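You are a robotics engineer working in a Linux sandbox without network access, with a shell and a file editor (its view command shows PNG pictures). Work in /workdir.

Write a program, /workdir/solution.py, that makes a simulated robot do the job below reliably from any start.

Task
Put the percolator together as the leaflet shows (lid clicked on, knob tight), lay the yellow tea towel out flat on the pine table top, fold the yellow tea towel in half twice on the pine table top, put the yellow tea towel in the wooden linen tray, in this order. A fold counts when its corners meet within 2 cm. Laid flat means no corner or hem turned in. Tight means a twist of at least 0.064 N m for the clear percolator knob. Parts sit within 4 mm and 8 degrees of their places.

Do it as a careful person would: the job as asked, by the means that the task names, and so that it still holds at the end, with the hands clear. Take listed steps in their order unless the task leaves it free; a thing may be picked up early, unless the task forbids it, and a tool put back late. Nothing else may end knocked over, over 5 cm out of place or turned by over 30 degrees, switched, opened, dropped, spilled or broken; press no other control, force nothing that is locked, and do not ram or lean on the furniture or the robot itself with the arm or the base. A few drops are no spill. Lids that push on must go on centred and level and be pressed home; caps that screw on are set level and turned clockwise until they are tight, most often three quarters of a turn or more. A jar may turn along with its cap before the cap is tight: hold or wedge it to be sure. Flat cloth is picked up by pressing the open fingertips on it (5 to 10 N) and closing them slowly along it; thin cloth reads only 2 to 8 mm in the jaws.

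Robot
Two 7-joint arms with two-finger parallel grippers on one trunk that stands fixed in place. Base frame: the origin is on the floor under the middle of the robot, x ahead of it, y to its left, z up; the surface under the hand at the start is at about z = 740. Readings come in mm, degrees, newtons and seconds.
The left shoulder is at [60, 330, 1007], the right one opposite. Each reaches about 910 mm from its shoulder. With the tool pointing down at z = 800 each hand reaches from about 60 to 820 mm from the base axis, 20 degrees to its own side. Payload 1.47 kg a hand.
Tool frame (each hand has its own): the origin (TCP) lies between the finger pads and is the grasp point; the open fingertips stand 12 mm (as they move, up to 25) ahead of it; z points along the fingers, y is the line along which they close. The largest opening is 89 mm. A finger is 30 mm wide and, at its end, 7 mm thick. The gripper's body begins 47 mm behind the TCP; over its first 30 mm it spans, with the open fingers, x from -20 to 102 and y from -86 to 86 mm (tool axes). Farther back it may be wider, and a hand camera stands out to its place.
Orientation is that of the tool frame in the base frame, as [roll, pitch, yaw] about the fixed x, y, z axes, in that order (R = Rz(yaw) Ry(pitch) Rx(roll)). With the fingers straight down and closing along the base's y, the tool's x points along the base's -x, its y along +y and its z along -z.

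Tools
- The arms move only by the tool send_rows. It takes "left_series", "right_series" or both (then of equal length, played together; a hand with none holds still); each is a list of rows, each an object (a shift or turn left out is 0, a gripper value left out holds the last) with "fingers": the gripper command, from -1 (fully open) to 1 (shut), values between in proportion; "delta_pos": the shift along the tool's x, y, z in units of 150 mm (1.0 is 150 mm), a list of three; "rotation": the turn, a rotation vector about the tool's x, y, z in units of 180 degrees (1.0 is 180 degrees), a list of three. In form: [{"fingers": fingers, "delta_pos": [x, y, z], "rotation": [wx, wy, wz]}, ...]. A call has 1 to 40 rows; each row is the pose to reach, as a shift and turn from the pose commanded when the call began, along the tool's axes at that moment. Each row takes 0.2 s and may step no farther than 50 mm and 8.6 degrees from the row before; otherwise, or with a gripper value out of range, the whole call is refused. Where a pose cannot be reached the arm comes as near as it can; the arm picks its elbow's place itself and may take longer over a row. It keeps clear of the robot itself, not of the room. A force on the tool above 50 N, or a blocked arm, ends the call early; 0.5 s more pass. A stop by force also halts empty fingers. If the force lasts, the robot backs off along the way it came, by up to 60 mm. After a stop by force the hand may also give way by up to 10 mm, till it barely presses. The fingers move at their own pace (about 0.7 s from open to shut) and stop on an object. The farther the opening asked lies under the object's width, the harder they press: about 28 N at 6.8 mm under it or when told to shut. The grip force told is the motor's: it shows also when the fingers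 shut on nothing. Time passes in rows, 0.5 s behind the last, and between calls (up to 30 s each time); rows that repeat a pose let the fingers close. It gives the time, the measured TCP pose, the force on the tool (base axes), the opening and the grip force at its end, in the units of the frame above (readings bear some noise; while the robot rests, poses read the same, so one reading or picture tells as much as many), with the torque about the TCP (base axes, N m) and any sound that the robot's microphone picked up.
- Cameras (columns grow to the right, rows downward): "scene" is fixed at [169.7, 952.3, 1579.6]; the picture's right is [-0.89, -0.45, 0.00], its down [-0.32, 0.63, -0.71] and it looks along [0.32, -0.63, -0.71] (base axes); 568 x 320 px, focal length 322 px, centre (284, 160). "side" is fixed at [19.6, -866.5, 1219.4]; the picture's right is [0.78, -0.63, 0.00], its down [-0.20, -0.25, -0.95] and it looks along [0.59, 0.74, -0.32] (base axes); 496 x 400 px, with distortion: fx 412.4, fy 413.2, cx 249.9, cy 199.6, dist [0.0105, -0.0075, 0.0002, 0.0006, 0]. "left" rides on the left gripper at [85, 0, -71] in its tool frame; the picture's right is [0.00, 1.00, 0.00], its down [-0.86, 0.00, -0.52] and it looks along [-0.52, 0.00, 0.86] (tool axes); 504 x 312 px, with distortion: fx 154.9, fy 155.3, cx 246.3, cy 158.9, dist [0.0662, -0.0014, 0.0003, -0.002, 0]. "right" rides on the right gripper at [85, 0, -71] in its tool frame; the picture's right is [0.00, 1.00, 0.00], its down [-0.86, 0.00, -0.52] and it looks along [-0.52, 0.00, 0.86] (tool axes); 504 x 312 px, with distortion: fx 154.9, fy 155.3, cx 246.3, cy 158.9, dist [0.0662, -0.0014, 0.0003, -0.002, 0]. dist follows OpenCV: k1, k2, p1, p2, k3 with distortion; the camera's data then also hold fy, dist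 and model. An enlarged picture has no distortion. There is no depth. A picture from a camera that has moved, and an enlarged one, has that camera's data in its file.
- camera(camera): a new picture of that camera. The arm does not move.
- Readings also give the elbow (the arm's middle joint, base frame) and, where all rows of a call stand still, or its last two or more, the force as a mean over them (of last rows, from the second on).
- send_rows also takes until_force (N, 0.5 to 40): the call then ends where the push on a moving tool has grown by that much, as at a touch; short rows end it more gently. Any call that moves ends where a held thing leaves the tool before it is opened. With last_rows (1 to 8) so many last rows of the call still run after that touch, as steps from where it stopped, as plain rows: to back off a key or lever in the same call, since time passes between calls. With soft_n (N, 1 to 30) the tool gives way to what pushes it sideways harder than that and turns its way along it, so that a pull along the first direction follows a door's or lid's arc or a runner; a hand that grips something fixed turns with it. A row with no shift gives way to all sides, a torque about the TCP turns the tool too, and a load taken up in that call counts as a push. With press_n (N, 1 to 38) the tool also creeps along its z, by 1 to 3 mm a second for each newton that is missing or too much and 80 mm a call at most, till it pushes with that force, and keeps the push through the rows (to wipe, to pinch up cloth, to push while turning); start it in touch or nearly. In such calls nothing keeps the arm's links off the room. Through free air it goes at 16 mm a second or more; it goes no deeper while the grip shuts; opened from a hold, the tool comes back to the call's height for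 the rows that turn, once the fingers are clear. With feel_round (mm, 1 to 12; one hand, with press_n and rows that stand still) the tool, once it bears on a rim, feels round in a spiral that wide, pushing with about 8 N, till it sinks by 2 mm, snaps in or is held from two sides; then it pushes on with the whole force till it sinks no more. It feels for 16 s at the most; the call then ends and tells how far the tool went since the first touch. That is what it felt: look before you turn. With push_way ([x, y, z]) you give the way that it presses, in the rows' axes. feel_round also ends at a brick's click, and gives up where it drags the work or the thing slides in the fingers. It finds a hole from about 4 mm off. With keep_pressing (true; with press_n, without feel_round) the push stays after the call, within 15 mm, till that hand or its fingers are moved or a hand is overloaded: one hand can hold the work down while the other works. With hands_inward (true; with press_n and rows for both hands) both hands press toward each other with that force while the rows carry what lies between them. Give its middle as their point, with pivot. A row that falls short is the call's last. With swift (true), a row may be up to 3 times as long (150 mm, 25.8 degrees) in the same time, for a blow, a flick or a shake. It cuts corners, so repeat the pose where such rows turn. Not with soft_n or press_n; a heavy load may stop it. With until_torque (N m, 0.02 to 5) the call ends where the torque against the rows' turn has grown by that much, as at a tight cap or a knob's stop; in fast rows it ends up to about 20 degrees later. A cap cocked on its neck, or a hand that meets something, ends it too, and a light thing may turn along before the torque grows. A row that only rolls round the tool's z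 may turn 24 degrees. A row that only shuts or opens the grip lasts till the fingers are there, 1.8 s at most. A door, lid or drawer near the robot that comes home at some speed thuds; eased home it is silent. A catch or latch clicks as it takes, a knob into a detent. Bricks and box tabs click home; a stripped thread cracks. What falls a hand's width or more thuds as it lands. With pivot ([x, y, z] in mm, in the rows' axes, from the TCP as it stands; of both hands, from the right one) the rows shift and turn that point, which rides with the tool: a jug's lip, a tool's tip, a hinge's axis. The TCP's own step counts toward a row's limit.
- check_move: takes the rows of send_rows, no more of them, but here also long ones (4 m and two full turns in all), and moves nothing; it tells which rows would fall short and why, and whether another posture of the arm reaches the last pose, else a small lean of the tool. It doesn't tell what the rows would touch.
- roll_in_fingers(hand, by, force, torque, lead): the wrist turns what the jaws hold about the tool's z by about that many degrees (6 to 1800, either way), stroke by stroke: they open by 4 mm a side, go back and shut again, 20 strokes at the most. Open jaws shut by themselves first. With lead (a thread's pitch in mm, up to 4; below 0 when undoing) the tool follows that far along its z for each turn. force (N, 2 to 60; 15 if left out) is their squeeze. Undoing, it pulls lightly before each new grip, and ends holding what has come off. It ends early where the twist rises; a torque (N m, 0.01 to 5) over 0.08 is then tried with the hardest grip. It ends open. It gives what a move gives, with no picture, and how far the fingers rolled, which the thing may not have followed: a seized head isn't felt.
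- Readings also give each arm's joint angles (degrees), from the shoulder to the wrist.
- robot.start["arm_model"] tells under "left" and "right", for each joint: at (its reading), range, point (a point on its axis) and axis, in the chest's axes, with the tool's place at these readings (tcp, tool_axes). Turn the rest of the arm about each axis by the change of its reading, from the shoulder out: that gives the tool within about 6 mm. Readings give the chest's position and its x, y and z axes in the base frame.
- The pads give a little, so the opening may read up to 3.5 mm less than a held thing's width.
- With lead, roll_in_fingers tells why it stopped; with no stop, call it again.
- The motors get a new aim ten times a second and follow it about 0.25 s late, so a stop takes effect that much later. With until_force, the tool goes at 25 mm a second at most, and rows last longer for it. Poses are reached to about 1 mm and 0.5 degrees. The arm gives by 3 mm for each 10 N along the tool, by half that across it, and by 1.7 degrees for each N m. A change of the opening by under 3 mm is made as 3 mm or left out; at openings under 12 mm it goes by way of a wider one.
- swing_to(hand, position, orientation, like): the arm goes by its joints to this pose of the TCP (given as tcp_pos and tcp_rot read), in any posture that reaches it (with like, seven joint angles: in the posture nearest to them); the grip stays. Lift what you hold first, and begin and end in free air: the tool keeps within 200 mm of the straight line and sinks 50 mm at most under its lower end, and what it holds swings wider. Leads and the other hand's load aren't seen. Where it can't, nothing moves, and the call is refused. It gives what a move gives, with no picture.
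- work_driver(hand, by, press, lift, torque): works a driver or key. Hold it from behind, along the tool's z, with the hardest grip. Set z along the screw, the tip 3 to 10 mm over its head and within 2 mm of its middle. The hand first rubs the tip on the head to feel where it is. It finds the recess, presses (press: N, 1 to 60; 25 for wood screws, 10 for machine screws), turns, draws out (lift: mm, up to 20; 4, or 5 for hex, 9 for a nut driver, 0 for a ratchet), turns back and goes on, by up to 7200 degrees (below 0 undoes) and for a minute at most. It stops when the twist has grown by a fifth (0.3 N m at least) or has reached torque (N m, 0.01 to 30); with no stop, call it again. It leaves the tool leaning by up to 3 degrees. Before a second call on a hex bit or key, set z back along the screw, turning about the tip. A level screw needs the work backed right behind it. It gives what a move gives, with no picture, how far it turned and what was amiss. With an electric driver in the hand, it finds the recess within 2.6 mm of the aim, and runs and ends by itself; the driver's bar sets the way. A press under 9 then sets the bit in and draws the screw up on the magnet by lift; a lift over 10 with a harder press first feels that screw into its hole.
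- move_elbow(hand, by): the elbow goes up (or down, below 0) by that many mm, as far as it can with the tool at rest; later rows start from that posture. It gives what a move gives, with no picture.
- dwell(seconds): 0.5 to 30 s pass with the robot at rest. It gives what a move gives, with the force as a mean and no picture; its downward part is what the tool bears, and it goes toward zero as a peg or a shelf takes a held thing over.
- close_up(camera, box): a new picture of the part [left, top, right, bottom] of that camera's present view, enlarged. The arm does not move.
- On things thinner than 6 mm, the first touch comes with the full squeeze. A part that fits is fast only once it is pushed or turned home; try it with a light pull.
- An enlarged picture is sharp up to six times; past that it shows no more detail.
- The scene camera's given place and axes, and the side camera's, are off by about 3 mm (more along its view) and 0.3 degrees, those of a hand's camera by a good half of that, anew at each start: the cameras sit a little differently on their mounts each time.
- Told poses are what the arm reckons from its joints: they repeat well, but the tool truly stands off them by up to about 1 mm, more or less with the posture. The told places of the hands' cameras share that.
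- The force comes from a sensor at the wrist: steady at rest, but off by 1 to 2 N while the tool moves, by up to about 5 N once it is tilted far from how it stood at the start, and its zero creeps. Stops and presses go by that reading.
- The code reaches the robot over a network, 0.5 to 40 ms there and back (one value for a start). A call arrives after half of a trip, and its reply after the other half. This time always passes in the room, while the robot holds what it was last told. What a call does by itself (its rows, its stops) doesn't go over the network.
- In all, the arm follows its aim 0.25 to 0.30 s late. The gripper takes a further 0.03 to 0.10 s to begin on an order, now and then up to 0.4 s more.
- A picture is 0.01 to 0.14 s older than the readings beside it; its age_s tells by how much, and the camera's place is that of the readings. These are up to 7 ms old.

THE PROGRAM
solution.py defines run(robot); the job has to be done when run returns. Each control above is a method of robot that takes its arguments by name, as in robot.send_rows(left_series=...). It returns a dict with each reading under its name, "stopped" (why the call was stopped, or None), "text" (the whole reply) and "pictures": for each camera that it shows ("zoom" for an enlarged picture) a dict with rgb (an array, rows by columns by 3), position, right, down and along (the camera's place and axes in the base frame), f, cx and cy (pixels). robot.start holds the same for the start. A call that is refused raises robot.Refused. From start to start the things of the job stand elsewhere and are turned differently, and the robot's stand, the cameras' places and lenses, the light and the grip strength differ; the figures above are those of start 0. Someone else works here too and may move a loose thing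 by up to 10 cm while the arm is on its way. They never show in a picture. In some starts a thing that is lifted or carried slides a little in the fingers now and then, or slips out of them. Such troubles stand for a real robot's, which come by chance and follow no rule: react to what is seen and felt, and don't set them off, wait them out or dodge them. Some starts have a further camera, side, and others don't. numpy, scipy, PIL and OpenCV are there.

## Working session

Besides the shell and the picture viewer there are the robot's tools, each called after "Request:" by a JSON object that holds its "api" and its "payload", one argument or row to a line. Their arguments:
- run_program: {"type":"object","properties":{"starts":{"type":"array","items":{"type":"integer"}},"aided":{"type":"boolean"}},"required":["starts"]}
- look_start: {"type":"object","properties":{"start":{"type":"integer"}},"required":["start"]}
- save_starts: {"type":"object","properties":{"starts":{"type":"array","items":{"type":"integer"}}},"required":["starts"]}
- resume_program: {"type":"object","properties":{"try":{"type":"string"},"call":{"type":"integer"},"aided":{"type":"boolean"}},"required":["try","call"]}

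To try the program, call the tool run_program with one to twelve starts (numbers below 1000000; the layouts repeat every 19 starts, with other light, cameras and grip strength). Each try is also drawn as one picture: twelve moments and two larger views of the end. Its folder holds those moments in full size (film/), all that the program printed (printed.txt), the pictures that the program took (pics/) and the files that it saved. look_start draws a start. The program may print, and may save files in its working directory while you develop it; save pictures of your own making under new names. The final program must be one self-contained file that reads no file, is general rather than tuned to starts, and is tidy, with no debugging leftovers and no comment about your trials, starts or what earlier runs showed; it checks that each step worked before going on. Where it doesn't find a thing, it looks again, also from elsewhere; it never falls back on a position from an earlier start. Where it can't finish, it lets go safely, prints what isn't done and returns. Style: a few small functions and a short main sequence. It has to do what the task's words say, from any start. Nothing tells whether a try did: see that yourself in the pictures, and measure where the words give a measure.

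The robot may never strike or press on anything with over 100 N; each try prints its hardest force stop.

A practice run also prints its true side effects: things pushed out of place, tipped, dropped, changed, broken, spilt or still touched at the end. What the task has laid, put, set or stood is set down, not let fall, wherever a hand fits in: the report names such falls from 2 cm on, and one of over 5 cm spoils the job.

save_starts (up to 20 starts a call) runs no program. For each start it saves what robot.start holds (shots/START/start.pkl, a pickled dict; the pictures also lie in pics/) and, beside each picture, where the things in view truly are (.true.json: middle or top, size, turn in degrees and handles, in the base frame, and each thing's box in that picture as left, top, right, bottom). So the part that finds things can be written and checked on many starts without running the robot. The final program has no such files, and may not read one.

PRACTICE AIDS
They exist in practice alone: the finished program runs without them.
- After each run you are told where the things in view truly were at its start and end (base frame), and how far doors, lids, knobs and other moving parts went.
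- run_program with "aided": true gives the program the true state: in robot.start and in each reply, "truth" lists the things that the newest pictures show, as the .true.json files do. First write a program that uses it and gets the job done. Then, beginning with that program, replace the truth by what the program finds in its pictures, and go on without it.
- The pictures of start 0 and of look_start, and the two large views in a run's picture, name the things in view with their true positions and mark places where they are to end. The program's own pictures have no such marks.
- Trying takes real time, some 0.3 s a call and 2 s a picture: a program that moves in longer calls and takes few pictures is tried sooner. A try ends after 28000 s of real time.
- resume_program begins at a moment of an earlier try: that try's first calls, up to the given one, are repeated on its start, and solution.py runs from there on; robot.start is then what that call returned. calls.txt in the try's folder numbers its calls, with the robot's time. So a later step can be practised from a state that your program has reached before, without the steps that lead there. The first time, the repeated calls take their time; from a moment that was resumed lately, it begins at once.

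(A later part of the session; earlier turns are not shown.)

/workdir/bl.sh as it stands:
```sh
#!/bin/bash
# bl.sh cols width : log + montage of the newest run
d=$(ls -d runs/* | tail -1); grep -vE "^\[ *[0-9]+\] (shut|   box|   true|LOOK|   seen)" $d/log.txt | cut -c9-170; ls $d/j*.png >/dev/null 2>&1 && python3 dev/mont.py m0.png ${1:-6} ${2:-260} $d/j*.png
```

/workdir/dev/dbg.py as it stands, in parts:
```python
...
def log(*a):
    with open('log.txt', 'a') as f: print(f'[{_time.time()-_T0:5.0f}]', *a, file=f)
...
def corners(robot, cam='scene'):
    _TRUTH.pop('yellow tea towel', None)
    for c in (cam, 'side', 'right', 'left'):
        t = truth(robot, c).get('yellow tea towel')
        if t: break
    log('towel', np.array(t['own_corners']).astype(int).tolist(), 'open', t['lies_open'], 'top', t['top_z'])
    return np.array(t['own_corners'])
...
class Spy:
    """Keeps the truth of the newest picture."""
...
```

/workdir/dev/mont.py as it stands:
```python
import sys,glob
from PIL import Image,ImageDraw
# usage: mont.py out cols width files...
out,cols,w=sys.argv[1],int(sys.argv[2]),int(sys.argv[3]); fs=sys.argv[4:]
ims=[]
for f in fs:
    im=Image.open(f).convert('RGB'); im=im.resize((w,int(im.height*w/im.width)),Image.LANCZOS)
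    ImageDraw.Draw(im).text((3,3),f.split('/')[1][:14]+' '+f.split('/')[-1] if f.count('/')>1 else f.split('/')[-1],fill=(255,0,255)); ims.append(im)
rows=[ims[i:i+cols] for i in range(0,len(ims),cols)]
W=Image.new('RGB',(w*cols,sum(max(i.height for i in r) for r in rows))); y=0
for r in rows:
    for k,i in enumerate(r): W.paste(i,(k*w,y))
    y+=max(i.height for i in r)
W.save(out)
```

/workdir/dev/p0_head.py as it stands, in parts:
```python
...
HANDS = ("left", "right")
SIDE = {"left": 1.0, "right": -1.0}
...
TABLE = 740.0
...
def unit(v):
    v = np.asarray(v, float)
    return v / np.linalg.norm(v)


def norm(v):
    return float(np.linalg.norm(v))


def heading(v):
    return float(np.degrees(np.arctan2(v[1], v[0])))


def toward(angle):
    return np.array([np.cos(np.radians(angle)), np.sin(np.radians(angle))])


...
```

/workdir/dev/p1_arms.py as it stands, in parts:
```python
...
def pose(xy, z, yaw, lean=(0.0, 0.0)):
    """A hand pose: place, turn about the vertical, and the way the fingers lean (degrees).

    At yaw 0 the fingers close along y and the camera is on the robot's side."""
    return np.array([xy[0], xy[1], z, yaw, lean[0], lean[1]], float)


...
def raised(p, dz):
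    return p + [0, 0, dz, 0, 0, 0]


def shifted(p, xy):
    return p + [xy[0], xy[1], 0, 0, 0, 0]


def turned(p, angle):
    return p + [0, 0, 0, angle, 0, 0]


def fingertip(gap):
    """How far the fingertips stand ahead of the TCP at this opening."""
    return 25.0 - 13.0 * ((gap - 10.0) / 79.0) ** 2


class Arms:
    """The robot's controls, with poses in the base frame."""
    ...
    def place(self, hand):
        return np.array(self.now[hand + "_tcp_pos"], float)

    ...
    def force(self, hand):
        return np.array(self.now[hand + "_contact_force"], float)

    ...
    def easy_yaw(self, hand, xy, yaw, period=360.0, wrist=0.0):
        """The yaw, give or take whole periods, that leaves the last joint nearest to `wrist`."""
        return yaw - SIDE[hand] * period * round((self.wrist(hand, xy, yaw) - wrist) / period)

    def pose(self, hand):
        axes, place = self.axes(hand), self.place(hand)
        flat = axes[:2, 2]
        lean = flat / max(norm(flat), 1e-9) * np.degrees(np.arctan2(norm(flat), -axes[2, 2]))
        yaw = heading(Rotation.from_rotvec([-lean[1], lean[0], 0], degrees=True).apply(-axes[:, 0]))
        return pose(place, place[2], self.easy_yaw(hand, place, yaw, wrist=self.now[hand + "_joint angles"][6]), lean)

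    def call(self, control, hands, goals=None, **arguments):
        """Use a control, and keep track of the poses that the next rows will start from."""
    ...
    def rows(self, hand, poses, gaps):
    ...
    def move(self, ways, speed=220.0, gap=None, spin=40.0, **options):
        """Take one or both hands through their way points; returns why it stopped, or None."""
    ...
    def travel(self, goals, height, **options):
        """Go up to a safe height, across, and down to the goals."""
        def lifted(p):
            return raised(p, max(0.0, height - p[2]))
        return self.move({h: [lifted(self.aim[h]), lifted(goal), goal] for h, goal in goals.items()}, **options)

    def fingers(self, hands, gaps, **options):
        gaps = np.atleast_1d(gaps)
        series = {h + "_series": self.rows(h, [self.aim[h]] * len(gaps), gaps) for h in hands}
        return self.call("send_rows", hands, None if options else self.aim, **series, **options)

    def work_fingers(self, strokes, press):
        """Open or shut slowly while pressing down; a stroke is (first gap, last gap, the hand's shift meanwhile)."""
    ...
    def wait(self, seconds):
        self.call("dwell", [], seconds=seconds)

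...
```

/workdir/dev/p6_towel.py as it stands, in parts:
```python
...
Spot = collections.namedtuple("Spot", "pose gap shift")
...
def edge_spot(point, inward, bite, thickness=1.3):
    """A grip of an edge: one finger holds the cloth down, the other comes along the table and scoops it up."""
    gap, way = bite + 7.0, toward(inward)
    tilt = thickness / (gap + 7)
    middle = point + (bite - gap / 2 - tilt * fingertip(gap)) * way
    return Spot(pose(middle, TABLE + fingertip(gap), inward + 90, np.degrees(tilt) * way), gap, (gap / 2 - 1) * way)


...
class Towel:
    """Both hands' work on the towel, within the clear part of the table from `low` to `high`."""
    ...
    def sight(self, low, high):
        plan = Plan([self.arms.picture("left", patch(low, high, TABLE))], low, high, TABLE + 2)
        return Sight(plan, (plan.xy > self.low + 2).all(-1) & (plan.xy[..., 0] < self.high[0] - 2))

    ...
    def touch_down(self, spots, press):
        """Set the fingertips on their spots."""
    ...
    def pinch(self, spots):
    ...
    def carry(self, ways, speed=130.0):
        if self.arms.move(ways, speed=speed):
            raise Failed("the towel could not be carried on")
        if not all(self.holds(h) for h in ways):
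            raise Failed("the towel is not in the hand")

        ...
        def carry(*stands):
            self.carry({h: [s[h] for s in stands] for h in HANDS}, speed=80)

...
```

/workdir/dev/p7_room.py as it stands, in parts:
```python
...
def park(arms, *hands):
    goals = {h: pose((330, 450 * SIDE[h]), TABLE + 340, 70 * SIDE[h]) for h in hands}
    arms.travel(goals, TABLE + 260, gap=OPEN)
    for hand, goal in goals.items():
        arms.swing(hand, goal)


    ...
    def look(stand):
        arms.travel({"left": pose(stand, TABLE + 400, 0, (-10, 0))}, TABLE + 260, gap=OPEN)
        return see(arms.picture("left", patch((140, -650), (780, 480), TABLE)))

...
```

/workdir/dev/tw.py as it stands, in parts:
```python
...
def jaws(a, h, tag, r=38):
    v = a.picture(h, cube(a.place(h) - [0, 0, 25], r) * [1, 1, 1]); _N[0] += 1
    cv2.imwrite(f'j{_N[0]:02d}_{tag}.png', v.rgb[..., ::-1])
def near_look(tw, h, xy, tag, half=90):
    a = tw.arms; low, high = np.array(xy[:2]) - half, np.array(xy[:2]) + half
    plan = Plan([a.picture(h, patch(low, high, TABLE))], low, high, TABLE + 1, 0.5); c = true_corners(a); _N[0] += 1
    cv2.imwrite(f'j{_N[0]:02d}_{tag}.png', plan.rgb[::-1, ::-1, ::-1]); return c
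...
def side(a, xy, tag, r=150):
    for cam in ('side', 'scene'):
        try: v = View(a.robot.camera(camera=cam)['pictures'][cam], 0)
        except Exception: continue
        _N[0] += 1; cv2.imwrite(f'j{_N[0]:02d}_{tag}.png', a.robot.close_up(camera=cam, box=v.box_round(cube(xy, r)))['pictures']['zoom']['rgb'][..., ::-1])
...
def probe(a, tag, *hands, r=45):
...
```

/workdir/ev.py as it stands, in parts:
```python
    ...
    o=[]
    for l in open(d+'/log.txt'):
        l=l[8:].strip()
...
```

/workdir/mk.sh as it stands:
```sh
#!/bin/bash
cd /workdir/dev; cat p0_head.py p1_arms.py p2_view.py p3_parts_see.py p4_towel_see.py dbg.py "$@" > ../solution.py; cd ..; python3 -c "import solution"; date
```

View /workdir/m0.png

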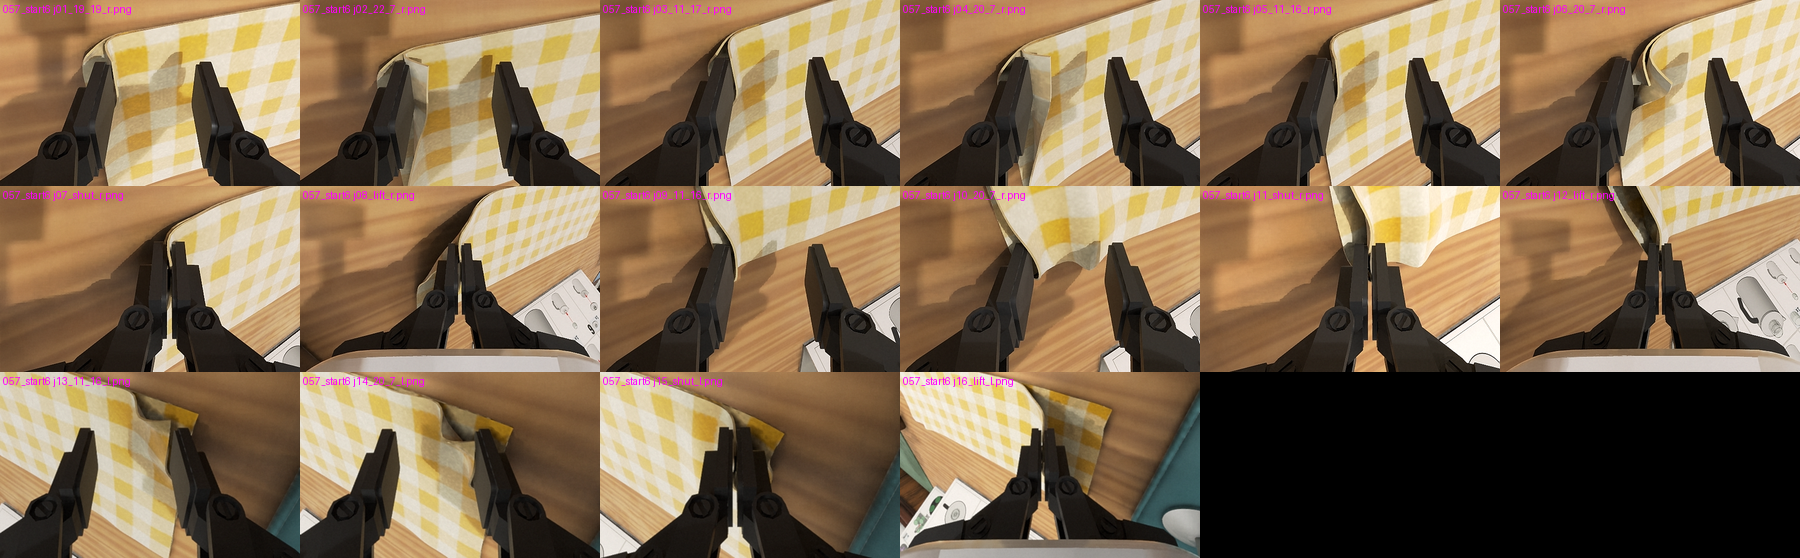

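```bash
cd /workdir
cat > dev/e33.py <<'E'
BITE = 38.0
def flap(self, h, point, inward, yaw, path, close, gap=88.0, tilt=4.5):
    a = self.arms; way = toward(inward); t = np.radians(tilt)
    def at(run, height, gap=gap):
        """The outer pad's lower edge this far in from the point and this high."""
        f = fingertip(gap)
        return pose(point + (run + gap / 2 * np.cos(t) - f * np.sin(t)) * way, TABLE + height + f * np.cos(t) + gap / 2 * np.sin(t), yaw, tilt * way)
    a.travel({h: at(-12, 40)}, TABLE + 90, gap=gap); a.move({h: at(-12, 8)}, speed=100)
    a.move({h: at(-12, -4)}, speed=10, until_force=3); z0 = a.place(h)[2] - at(-12, 0)[2]; log('z0', z0, a.force(h))
    a.move({h: at(path[0][0], z0 - 0.5)}, speed=25); probe(a, 'in'); log(a.force(h))
    a.move({h: [at(run, z0 + height) for run, height in path[1:-1]]}, speed=25); probe(a, 'top', h, r=50)
    run, height = path[-1]
    a.move({h: at(run, z0 + height)}, speed=25); probe(a, 'down', h, r=50)
    if close:
        gaps = list(np.arange(gap - 8, 14, -8)) + [13, 3, 3, 3]
        a.call('send_rows', [h], **{h + '_series': a.rows(h, [at(run, z0 + height, g) for g in gaps], gaps[:-3] + [0, 0, 0])}); probe(a, 'shut', h, r=30)
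        a.move({h: shifted(raised(a.aim[h], 40), 15 * way)}, speed=40); probe(a, 'lift', h, r=40)
        a.move({h: shifted(raised(a.aim[h], -38), -15 * way)}, speed=40); a.fingers([h], 18)
    a.move({h: shifted(raised(a.aim[h], 4), -36 * way)}, speed=40); a.move({h: raised(a.aim[h], 40)}); probe(a, 'up')
def ends(a):
    a.robot.camera(camera='side'); c = np.array([t for t in a.robot.seen if t['name'] == 'yellow tea towel'][0]['own_corners'])
    return c[[1, 2]][np.argmax(c[[1, 2], 1]), :2], c[[0, 3]][np.argmin(c[[0, 3], 1]), :2]
def run(robot):
    a = Arms(Spy(robot)); a.camera_shift['left'] = np.array([-2., -0.8, 1.8]); tw = Towel(a, (214, -458), (632, 132))
    park(a, 'left')
    A = [(7, 0), (9, 8), (12, 14), (17, 19), (24, 21), (24, 6)]; B = [(7, 0), (9, 10), (13, 20), (20, 28), (31, 32), (33, 6)]
    for path, close in ((A, 0), (B, 0), (A, 1)):
        flap(tw, 'right', ends(a)[1] + [14, -1], 90, 0, path, close)
    park(a, 'right')
    for path, close in ((A, 0), (B, 1)):
        flap(tw, 'left', ends(a)[0] + [14, 1], -90, 0, path, close)
E
./mk.sh p6_towel.py p7_room.py tw.py e33.py
```

```text
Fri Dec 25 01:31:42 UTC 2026
```

Request:
{"api": "resume_program", "payload": {
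  "try": "049_start6",
  "call": 178,
  "aided": true
}}

```text
start 6: the program ran to its end; ended at 410 s after 110 calls; force stops 0; side effects: linen box was pushed out of place; picture: runs/058_start6/film.png
truly, at the start (base frame, mm): percolator pot middle [581.0, 331.0, 802.0], turned 137.0 degrees; pump stem middle [401.0, 176.0, 808.0], turned -89.0 degrees; grounds basket middle [397.0, 269.0, 764.0], turned -89.0 degrees; spreader plate middle [291.0, 190.0, 750.0], turned -89.0 degrees; percolator lid middle [294.0, 315.0, 756.0], turned -89.0 degrees; clear percolator knob middle [400.0, 358.0, 758.0], turned -89.0 degrees; yellow tea towel middle [452.0, -98.0, 767.0], its own corners [[369.0, -162.0, 741.0], [423.0, -44.0, 741.0], [389.0, -29.0, 741.0], [539.0, -188.0, 741.0]], 20% lying open; pine table top top [620.0, -52.0, 740.0], turned 90.0 degrees; linen box top [396.0, -347.0, 746.0], turned -86.0 degrees; draining tray middle [343.0, 265.0, 746.0], turned -89.0 degrees; percolator leaflet middle [687.0, -55.0, 873.0], turned -92.0 degrees; wooden linen tray middle [396.0, -347.0, 762.0], turned -86.0 degrees
truly, at the end (base frame, mm): percolator pot middle [581.0, 331.0, 802.0], turned 137.0 degrees; pump stem middle [401.0, 176.0, 808.0], turned -89.0 degrees; grounds basket middle [397.0, 269.0, 764.0], turned -89.0 degrees; spreader plate middle [291.0, 190.0, 750.0], turned -89.0 degrees; percolator lid middle [294.0, 315.0, 756.0], turned -89.0 degrees; clear percolator knob middle [400.0, 358.0, 758.0], turned -89.0 degrees; yellow tea towel middle [379.0, -131.0, 742.0], its own corners [[304.0, -343.0, 749.0], [310.0, 84.0, 753.0], [298.0, 80.0, 750.0], [309.0, -346.0, 750.0]], 51% lying open; pine table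 top top [620.0, -52.0, 740.0], turned 90.0 degrees; linen box top [392.0, -571.0, 746.0], turned -90.0 degrees; draining tray middle [343.0, 265.0, 746.0], turned -89.0 degrees; wooden linen tray middle [392.0, -571.0, 762.0], turned -90.0 degrees; percolator leaflet middle [726.0, -52.0, 873.0], turned -90.0 degrees
```

```bash
cd /workdir && ./bl.sh 5 360
```

```text
z0 0.1587689858451995 [0.5 0.7 1.3]
P in      310,-355,747  310,68,743    310,80,741    312,-353,745  |
[-0.3 -1.9  5.5]
P top     310,-334,768  310,68,743    310,80,741    313,-351,751  | r 322,-293,776 g88.8 F0 T-0.02,0.05
P down    309,-331,759  310,68,743    310,80,741    310,-355,745  | r 324,-295,762 g88.8 F0 T-0.06,0.03
P up      310,-357,751  310,68,743    310,80,741    312,-354,748  |
z0 0.25876898584522223 [0.1 0.6 1. ]
P in      309,-350,751  310,68,743    310,80,741    311,-348,747  |
[0.5 0.6 0.7]
P top     309,-357,751  310,68,743    310,80,741    312,-354,748  | r 323,-283,787 g88.8 F-0 T-0.02,0.00
P down    309,-357,751  310,68,743    310,80,741    312,-354,748  | r 324,-282,762 g88.8 F0 T-0.04,0.04
P up      309,-357,751  310,68,743    310,80,741    312,-354,748  |
z0 0.35876898584524497 [0.5 0.7 1.1]
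P in      309,-352,750  310,68,743    310,80,741    311,-350,748  |
[-0.6 -0.3  1.9]
P top     312,-330,769  310,68,743    310,80,741    313,-351,752  | r 322,-291,776 g88.8 F0 T-0.06,0.06
P down    309,-325,754  310,68,743    310,80,741    311,-354,747  | r 323,-292,762 g88.8 F0 T-0.07,0.00
P shut    311,-333,754  310,68,743    310,80,741    311,-347,751  | r 323,-334,772 g2.0 F4 T-0.12,0.05
P lift    311,-318,793  310,68,743    310,80,741    312,-351,750  | r 323,-319,810 g2.0 F-0 T-0.05,0.02
P up      310,-351,751  310,68,743    310,80,741    312,-352,749  |
z0 0.1587689858451995 [1.  0.  0.7]
P in      310,-351,751  310,66,743    309,75,741    312,-352,749  |
[0.4 1.7 3.4]
P top     310,-351,751  314,57,767    311,57,761    312,-352,749  | l 324,14,777 g88.8 F1 T0.01,0.09
P down    310,-351,751  317,57,767    312,52,755    312,-352,749  | l 323,14,762 g88.8 F1 T-0.01,0.05
P up      310,-351,751  310,67,754    313,70,757    312,-352,749  |
z0 0.5587689858451768 [ 0.  -0.1  1. ]
P in      310,-351,751  310,63,755    312,65,757    312,-352,749  |
[0.3 0.5 0.8]
P top     310,-351,751  311,40,776    311,71,755    312,-352,749  | l 327,-3,787 g88.8 F0 T-0.04,0.06
P down    311,-351,751  340,28,758    301,69,751    312,-352,749  | l 326,-5,762 g88.8 F1 T-0.05,0.05
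P shut    305,-344,750  342,38,765    303,72,750    309,-346,750  | l 326,38,771 g2.0 F1 T-0.02,0.04
P lift    304,-344,749  342,23,805    298,76,751    309,-346,750  | l 326,23,811 g2.0 F0 T-0.03,0.02
P up      304,-343,749  310,84,752    298,80,750    309,-346,750  |
```

View /workdir/m0.png

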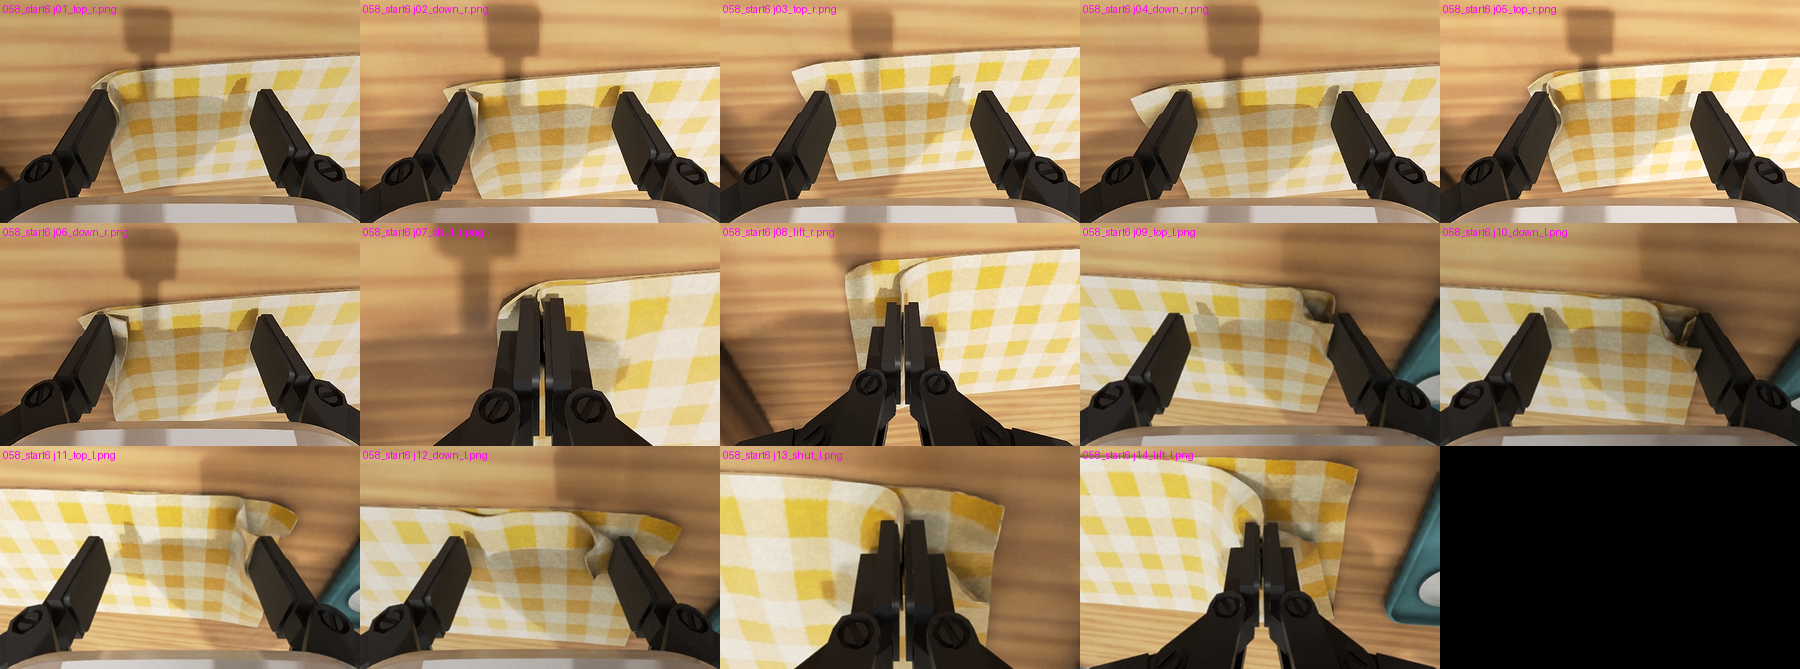

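View /workdir/start0/pics/000_scene.png

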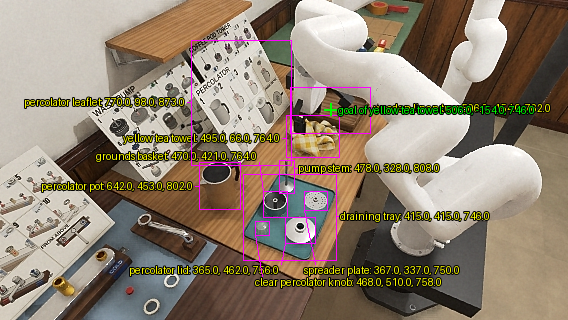

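```bash
cd /workdir
./ev.py 047 210 | sed 's/TRAY[^A-Z|]*//g' | sed 's/.*FOLD1/FOLD1/' | cut -c1-330
python3 - <<'E'
import glob,cv2,numpy as np,re
ims=[]
for d in sorted(glob.glob('runs/047_start*')):
    L=open(d+'/log.txt').read().split('\n'); on=False; k=0
    for l in L:
        if 'FOLD2' in l: on=True; k=0
        m=re.search(r'LOOK(\d+)',l)
        if on and m:
            k+=1
            if k==2:
                f=glob.glob(d+'/p%02d_*.png'%int(m.group(1)))[0]; i=cv2.imread(f); s=300/max(i.shape[:2]); i=cv2.resize(i,None,fx=s,fy=s); i=cv2.copyMakeBorder(i,0,300-i.shape[0],0,300-i.shape[1],0); cv2.putText(i,d[-7:]+' '+m.group(1),(2,12),0,.45,(255,0,0),1); ims.append(i); on=False
while len(ims)%5: ims.append(ims[0]*0)
cv2.imwrite('m0.png',np.vstack([np.hstack(ims[i:i+5]) for i in range(0,len(ims),5)]))
E
```

```text
FOLD1 l2.8 r2.1 {2:36} |5  0.489 [1.03] <3 [-5 -17 10 -0] 5 3 5> FOLD2 l3.5 r6.6 |6  0.211 {4:34 z27} |7  0.245 <3 [6 -16 1 -11] 3 4 4> AWAY r8.4 {4:53 z39} DONE 328 
FOLD1 l5.2 r2.1 |6  0.432 [0.94] r5.2 |7  0.271 TRAIL 264 0 TROUBLE trails too short |8  0.268 r3.1 |9  0.258 TRAIL 295 0 l2.9 W448/2.9/2.9 |10  0.494 [-0.09 -0.22 -0.24] r3.9 |11  0.375 TRAIL 278 0 l2.3 W400/2.3/3.1 |12  0.715 [1.08 0.56] 
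FOLD1 TROUBLE something is in the way of the fingers |13  1.015 [1.14] 
FOLD1 l6.0 r2.4 {2:13} |9  0.506 [1.01] <3 [3. -10 7 0] 4 6 3> FOLD2 l2.0 r5.2 |10  0.195 SHORT ['l' [236 -187 828] [233 -186 849 -5 5 0] 'r' [385 -201 835] [386 -201 850 -185 -5 0]] ['ow 7: the arm would meet the other arm; short by 8  |11  0.264 <3 [-1 22 -5 -8] 18 15 18> r10.0 |12  0.364 TRAIL 270 0 l6.0 W400/2.8/4.4 |13  0.4
FOLD1 l5.3 r2.3 {2:15} |6  0.514 [1.14 1.04] <3 [10 -7 7 -1] 3 8 3> FOLD2 l2.1 r3.2 |7  0.207 |8  0.261 <3 [-2 -3 -0 8] 11 7 7> AWAY r14.7 DONE 405 
FOLD1 l2.5 r4.0 {2:15} |7  0.501 [1.16 1.12] <3 [-3 -4 7 -4] 2 5 6> FOLD2 l2.9 r6.5 |8  0.174 |9  0.258 <3 [-0 -3. 6 -4] 4 7 10> AWAY r11.6 DONE 440 
FOLD1 l5.1 r2.9 {2:12} |6  0.503 [1.16 1.15] <3 [0 -4 8 -6] 3 2 2> FOLD2 l3.6 r6.5 |7  0.204 {4:28 z23} |8  0.264 <3 [24 -2 -9. -2] 11 5 6> r6.5 TROUBLE the grip of is too slight {4:37 z19} |9  0.266 r9.7 |10  0.256 TRAIL 203 0 TROUBLE trails too short |11  0.214 r8.0 |12  0.118 TRAIL 119 0 TROUBLE trails too short |13  0.131 r3
FOLD1 l6.8 r2.3 {2:16} |6  0.512 [1.15 1.12] <3 [2 -4 8 -0. ] 7 8 2> FOLD2 l4.0 r6.0 |7  0.181 {4:20 z25} |8  0.263 <3 [4 -2 2 -0] 8 4 3> AWAY r12.7 DONE 396 
```

View /workdir/m0.png

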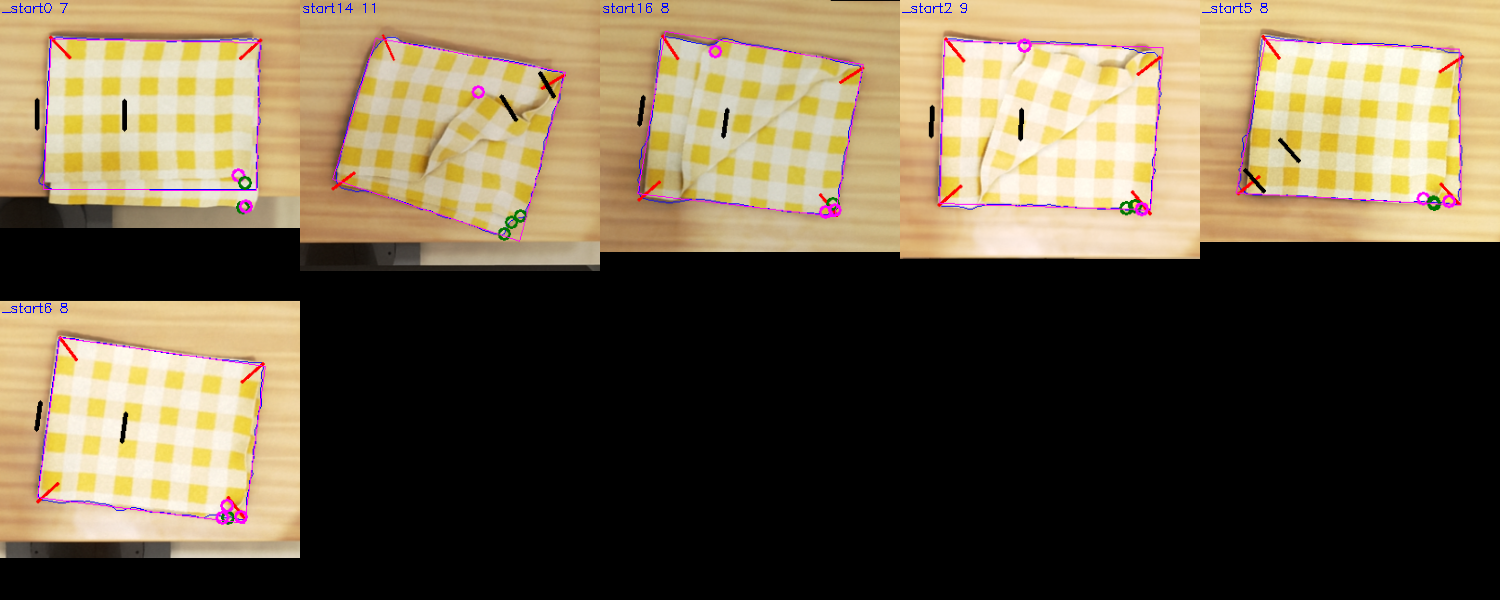

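```bash
cd /workdir
cat > dev/e34.py <<'E'
BITE = 38.0; GAP = 48.0
def pair(centre, height, angle, span, tilt=0.0):
    u = toward(angle)
    return {h: pose(centre + SIDE[h] * u * span / 2, TABLE + height, angle - (h == 'right') * 180, (tilt, 0)) for h in HANDS}
def go(self, *stands, speed=110):
    self.carry({h: [s[h] for s in stands] for h in HANDS}, speed=speed)
def drape(self, sight):
    a = self.arms
    near_left, near_right, far_right, far_left = sight.corners
    near, far = (near_left + near_right) / 2, (far_left + far_right) / 2
    centre, span, angle = (near + far) / 2, norm(far - near) - 38, heading(far - near) + 180
    self.pinch({h: Spot(p, GAP, np.zeros(2)) for h, p in pair(centre, fingertip(GAP), angle, span).items()}); probe(a, 'lift', *HANDS)
    span -= 2; edge, y = self.low[0], min(self.high[1] - 185, -20)
    go(self, pair(centre, 260, angle, span), pair(np.array([edge + 190, y]), 260, 135, span), pair(np.array([edge + 120, y]), 260, 90, span)); probe(a, 'hang')
    go(self, pair(np.array([edge - 35, y]), 260, 90, span, -20)); a.wait(1); probe(a, 'out')
    go(self, pair(np.array([edge - 35, y]), 190, 90, span, -20), speed=80)
    end = 290 + 196
    go(self, *[pair(np.array([x, y]), z, 90, span) for x, z in ((edge + 30, 180), (edge + 130, 100), (end - 40, 50), (end, 31))]); probe(a, 'laid', *HANDS)
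    m1 = a.aim['left'][:2].copy(); c = np.array([end, y])
    a.fingers(['left'], 24); jaws(a, 'left', 'open', 40); a.move({'left': raised(a.aim['left'], 40)}, speed=60); jaws(a, 'left', 'up', 60); side(a, np.r_[m1, 750], 'm1', 35); park(a, 'left')
    way = [pose(c + r * toward(-90 - k), TABLE + z, -90 - k) for k, r, z in ((15, 150, 60), (45, 140, 85), (90, 135, 95), (135, 138, 85), (165, 145, 65))]
    self.carry({'right': way[:3]}, speed=90); side(a, np.r_[c - [80, 0], 770], 'mid', 170)
    self.carry({'right': way[3:] + [pose(m1 - [4, 0], TABLE + 50, -270), pose(m1 - [4, 0], TABLE + 37, -270)]}, speed=90); probe(a, 'set', 'right')
    a.fingers(['right'], 24); jaws(a, 'right', 'open', 40); a.move({'right': raised(a.aim['right'], 40)}, speed=60); jaws(a, 'right', 'up', 60); side(a, np.r_[m1, 750], 'm2', 35); park(a, 'right')
    log('M', m1, c)
def run(robot):
    a = Arms(Spy(robot)); a.camera_shift['left'] = np.array([-2., -0.8, 1.8]); tw = Towel(a, (214, -458), (632, 132))
    S = tw.look(); park(a, 'left'); drape(tw, S); S = tw.look(); log(S.corners.ravel()); near_look(tw, 'left', S.corners.mean(0), 'quarter', 170)
E
./mk.sh p6_towel.py p7_room.py tw.py e34.py
```

```text
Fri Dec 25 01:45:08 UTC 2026
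```

Request:
{"api": "resume_program", "payload": {
  "try": "047_start6",
  "call": 141,
  "aided": true
}}

```text
start 6: the program ran to its end; ended at 342 s after 73 calls; force stops 0; side effects: linen box was pushed out of place; picture: runs/059_start6/film.png
truly, at the start (base frame, mm): percolator pot middle [581.0, 331.0, 802.0], turned 137.0 degrees; pump stem middle [401.0, 176.0, 808.0], turned -89.0 degrees; grounds basket middle [397.0, 269.0, 764.0], turned -89.0 degrees; spreader plate middle [291.0, 190.0, 750.0], turned -89.0 degrees; percolator lid middle [294.0, 315.0, 756.0], turned -89.0 degrees; clear percolator knob middle [400.0, 358.0, 758.0], turned -89.0 degrees; yellow tea towel middle [452.0, -98.0, 767.0], its own corners [[369.0, -162.0, 741.0], [423.0, -44.0, 741.0], [389.0, -29.0, 741.0], [539.0, -188.0, 741.0]], 20% lying open; pine table top top [620.0, -52.0, 740.0], turned 90.0 degrees; linen box top [396.0, -347.0, 746.0], turned -86.0 degrees; draining tray middle [343.0, 265.0, 746.0], turned -89.0 degrees; percolator leaflet middle [687.0, -55.0, 873.0], turned -92.0 degrees; wooden linen tray middle [396.0, -347.0, 762.0], turned -86.0 degrees
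truly, at the end (base frame, mm): percolator pot middle [581.0, 331.0, 802.0], turned 137.0 degrees; pump stem middle [401.0, 176.0, 808.0], turned -89.0 degrees; grounds basket middle [397.0, 269.0, 764.0], turned -89.0 degrees; spreader plate middle [291.0, 190.0, 750.0], turned -89.0 degrees; percolator lid middle [294.0, 315.0, 756.0], turned -89.0 degrees; clear percolator knob middle [400.0, 358.0, 758.0], turned -89.0 degrees; yellow tea towel middle [391.0, 34.0, 744.0], its own corners [[289.0, 120.0, 750.0], [289.0, 113.0, 747.0], [284.0, 105.0, 755.0], [294.0, 100.0, 750.0]], 27% lying open; pine table top top [620.0, -52.0, 740.0], turned 90.0 degrees; linen box top [392.0, -571.0, 746.0], turned -90.0 degrees; wooden linen tray middle [392.0, -571.0, 762.0], turned -90.0 degrees; percolator leaflet middle [726.0, -52.0, 873.0], turned -90.0 degrees
```

```bash
cd /workdir && ./bl.sh 5 360
```

```text
P lift    262,-343,741  262,45,741    595,56,749    596,-328,741  | l 276,-143,782 g2.3 F0 T-0.04,0.06 r 579,-142,782 g2.3 F-0 T-0.07,0.03
P hang    325,116,775   318,101,785   355,-215,775  330,-212,783  |
P out     168,115,780   160,106,785   180,-215,775  153,-210,787  |
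P laid    289,118,757   292,108,752   289,-224,741  294,-215,743  | l 486,96,771 g2.3 F1 T0.01,0.07 r 486,-203,771 g2.3 F1 T-0.07,0.11
P set     289,120,750   289,113,746   284,105,755   293,100,750   | r 482,97,777 g2.3 F1 T-0.07,0.04
M [486.   96.9] [486. -53.]
[277.3 132.9 286.2 -51.5 509.6 -49.2 508.  128.2]
```

View /workdir/m0.png

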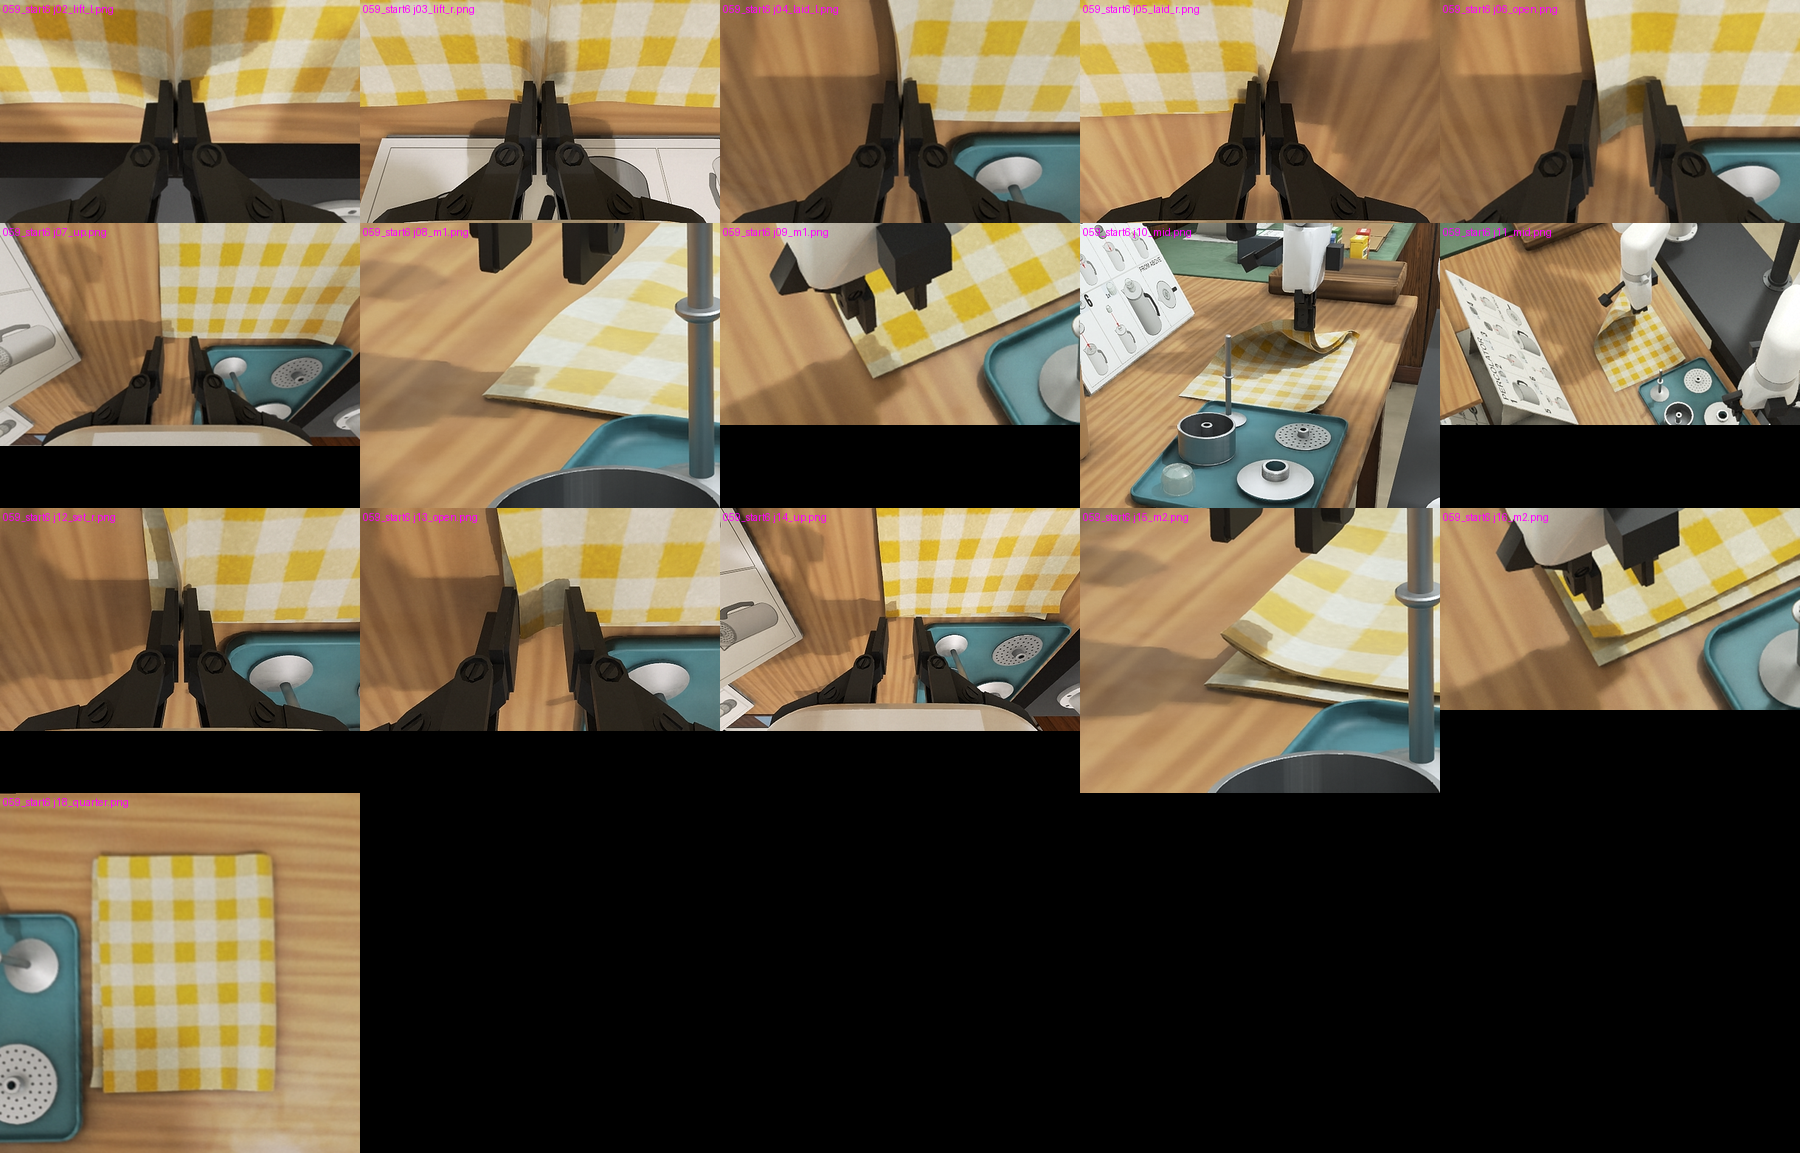

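```bash
cd /workdir
tail -3 runs/059_start6/calls.txt | cut -c1-200
cat > dev/e35.py <<'E'
BITE = 38.0
def by_corner(self, sight, bite):
    a = self.arms
    loose, _, c, _ = sight.corners
    out = unit(c - loose); h = 'right'
    spot = edge_spot(c, heading(-out), bite, 5.0); spot = spot._replace(pose=turned(spot.pose, a.easy_yaw(h, c, spot.pose[3], 180) - spot.pose[3]))
    self.touch_down({h: spot}, 7); probe(a, 'down', h, r=60)
    a.work_fingers({h: (spot.gap, 0.0, spot.shift)}, 7); probe(a, 'shut', h, r=60)
    yaw = spot.pose[3]; R = norm(c - loose) - bite
    def at(run, height): return pose(loose + run * out, TABLE + 25 + height, yaw)
    self.carry({h: [at(R - 5, 30), at(R - 40, 100), at(R - 110, 190), at(60, 290)]}, speed=100); a.wait(1); probe(a, 'hang'); side(a, np.r_[loose + 60 * out, 900], 'hang', 150)
    self.carry({h: [at(-20, 262), at(30, 222), at(110, 150), at(190, 70), at(R, 12)]}, speed=90); probe(a, 'laid', h, r=60)
    a.fingers([h], 21); a.move({h: [at(R + 45, 12), at(R + 45, 70)]}, speed=60); probe(a, 'up'); side(a, np.r_[(loose + c) / 2, 750], 'up', 110); park(a, h)
def run(robot):
    a = Arms(Spy(robot)); a.camera_shift['left'] = np.array([-2., -0.8, 1.8]); tw = Towel(a, (214, -458), (632, 132))
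    S = tw.look(); park(a, 'left'); by_corner(tw, S, 55.0); S = tw.look(); log(S.corners.ravel()); near_look(tw, 'left', S.corners.mean(0), 'quarter', 170)
E
./mk.sh p6_towel.py p7_room.py tw.py e35.py
```

```text
212 341.8 s close_up
213 341.9 s camera
214 341.9 s close_up
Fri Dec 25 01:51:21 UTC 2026
```

Request:
{"api": "resume_program", "payload": {
  "try": "059_start6",
  "call": 214,
  "aided": true
}}

```text
start 6: the program ran to its end; ended at 387 s after 47 calls; force stops 0; side effects: linen box was pushed out of place; picture: runs/060_start6/film.png
truly, at the start (base frame, mm): percolator pot middle [581.0, 331.0, 802.0], turned 137.0 degrees; pump stem middle [401.0, 176.0, 808.0], turned -89.0 degrees; grounds basket middle [397.0, 269.0, 764.0], turned -89.0 degrees; spreader plate middle [291.0, 190.0, 750.0], turned -89.0 degrees; percolator lid middle [294.0, 315.0, 756.0], turned -89.0 degrees; clear percolator knob middle [400.0, 358.0, 758.0], turned -89.0 degrees; yellow tea towel middle [452.0, -98.0, 767.0], its own corners [[369.0, -162.0, 741.0], [423.0, -44.0, 741.0], [389.0, -29.0, 741.0], [539.0, -188.0, 741.0]], 20% lying open; pine table top top [620.0, -52.0, 740.0], turned 90.0 degrees; linen box top [396.0, -347.0, 746.0], turned -86.0 degrees; draining tray middle [343.0, 265.0, 746.0], turned -89.0 degrees; percolator leaflet middle [687.0, -55.0, 873.0], turned -92.0 degrees; wooden linen tray middle [396.0, -347.0, 762.0], turned -86.0 degrees
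truly, at the end (base frame, mm): percolator pot middle [581.0, 331.0, 802.0], turned 137.0 degrees; pump stem middle [401.0, 176.0, 808.0], turned -89.0 degrees; grounds basket middle [397.0, 269.0, 764.0], turned -89.0 degrees; spreader plate middle [291.0, 190.0, 750.0], turned -89.0 degrees; percolator lid middle [294.0, 315.0, 756.0], turned -89.0 degrees; clear percolator knob middle [400.0, 358.0, 758.0], turned -89.0 degrees; yellow tea towel middle [403.0, 7.0, 749.0], its own corners [[305.0, 82.0, 743.0], [314.0, 42.0, 741.0], [311.0, 81.0, 745.0], [328.0, 34.0, 745.0]], 25% lying open; pine table top top [620.0, -52.0, 740.0], turned 90.0 degrees; linen box top [392.0, -571.0, 746.0], turned -90.0 degrees; wooden linen tray middle [392.0, -571.0, 762.0], turned -90.0 degrees; percolator leaflet middle [726.0, -52.0, 873.0], turned -90.0 degrees
```

```bash
cd /workdir && ./bl.sh 4 420
```

```text
P down    290,121,749   290,114,746   285,94,745    300,60,744    | r 494,-36,762 g62.8 F6 T-0.22,-0.06
P shut    292,119,749   292,112,746   288,94,745    302,58,744    | r 472,-17,767 g6.0 F6 T-0.01,0.03
P hang    338,58,785    324,48,791    323,74,804    317,42,830    |
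P laid    306,90,741    311,48,741    308,89,743    323,40,745    | r 467,-16,777 g3.6 F1 T-0.01,0.05
P up      305,82,743    314,42,741    311,81,745    328,34,745    |
[300.6  96.1 295.2 -77.7 525.2 -74.3 512.2 101.9]
```

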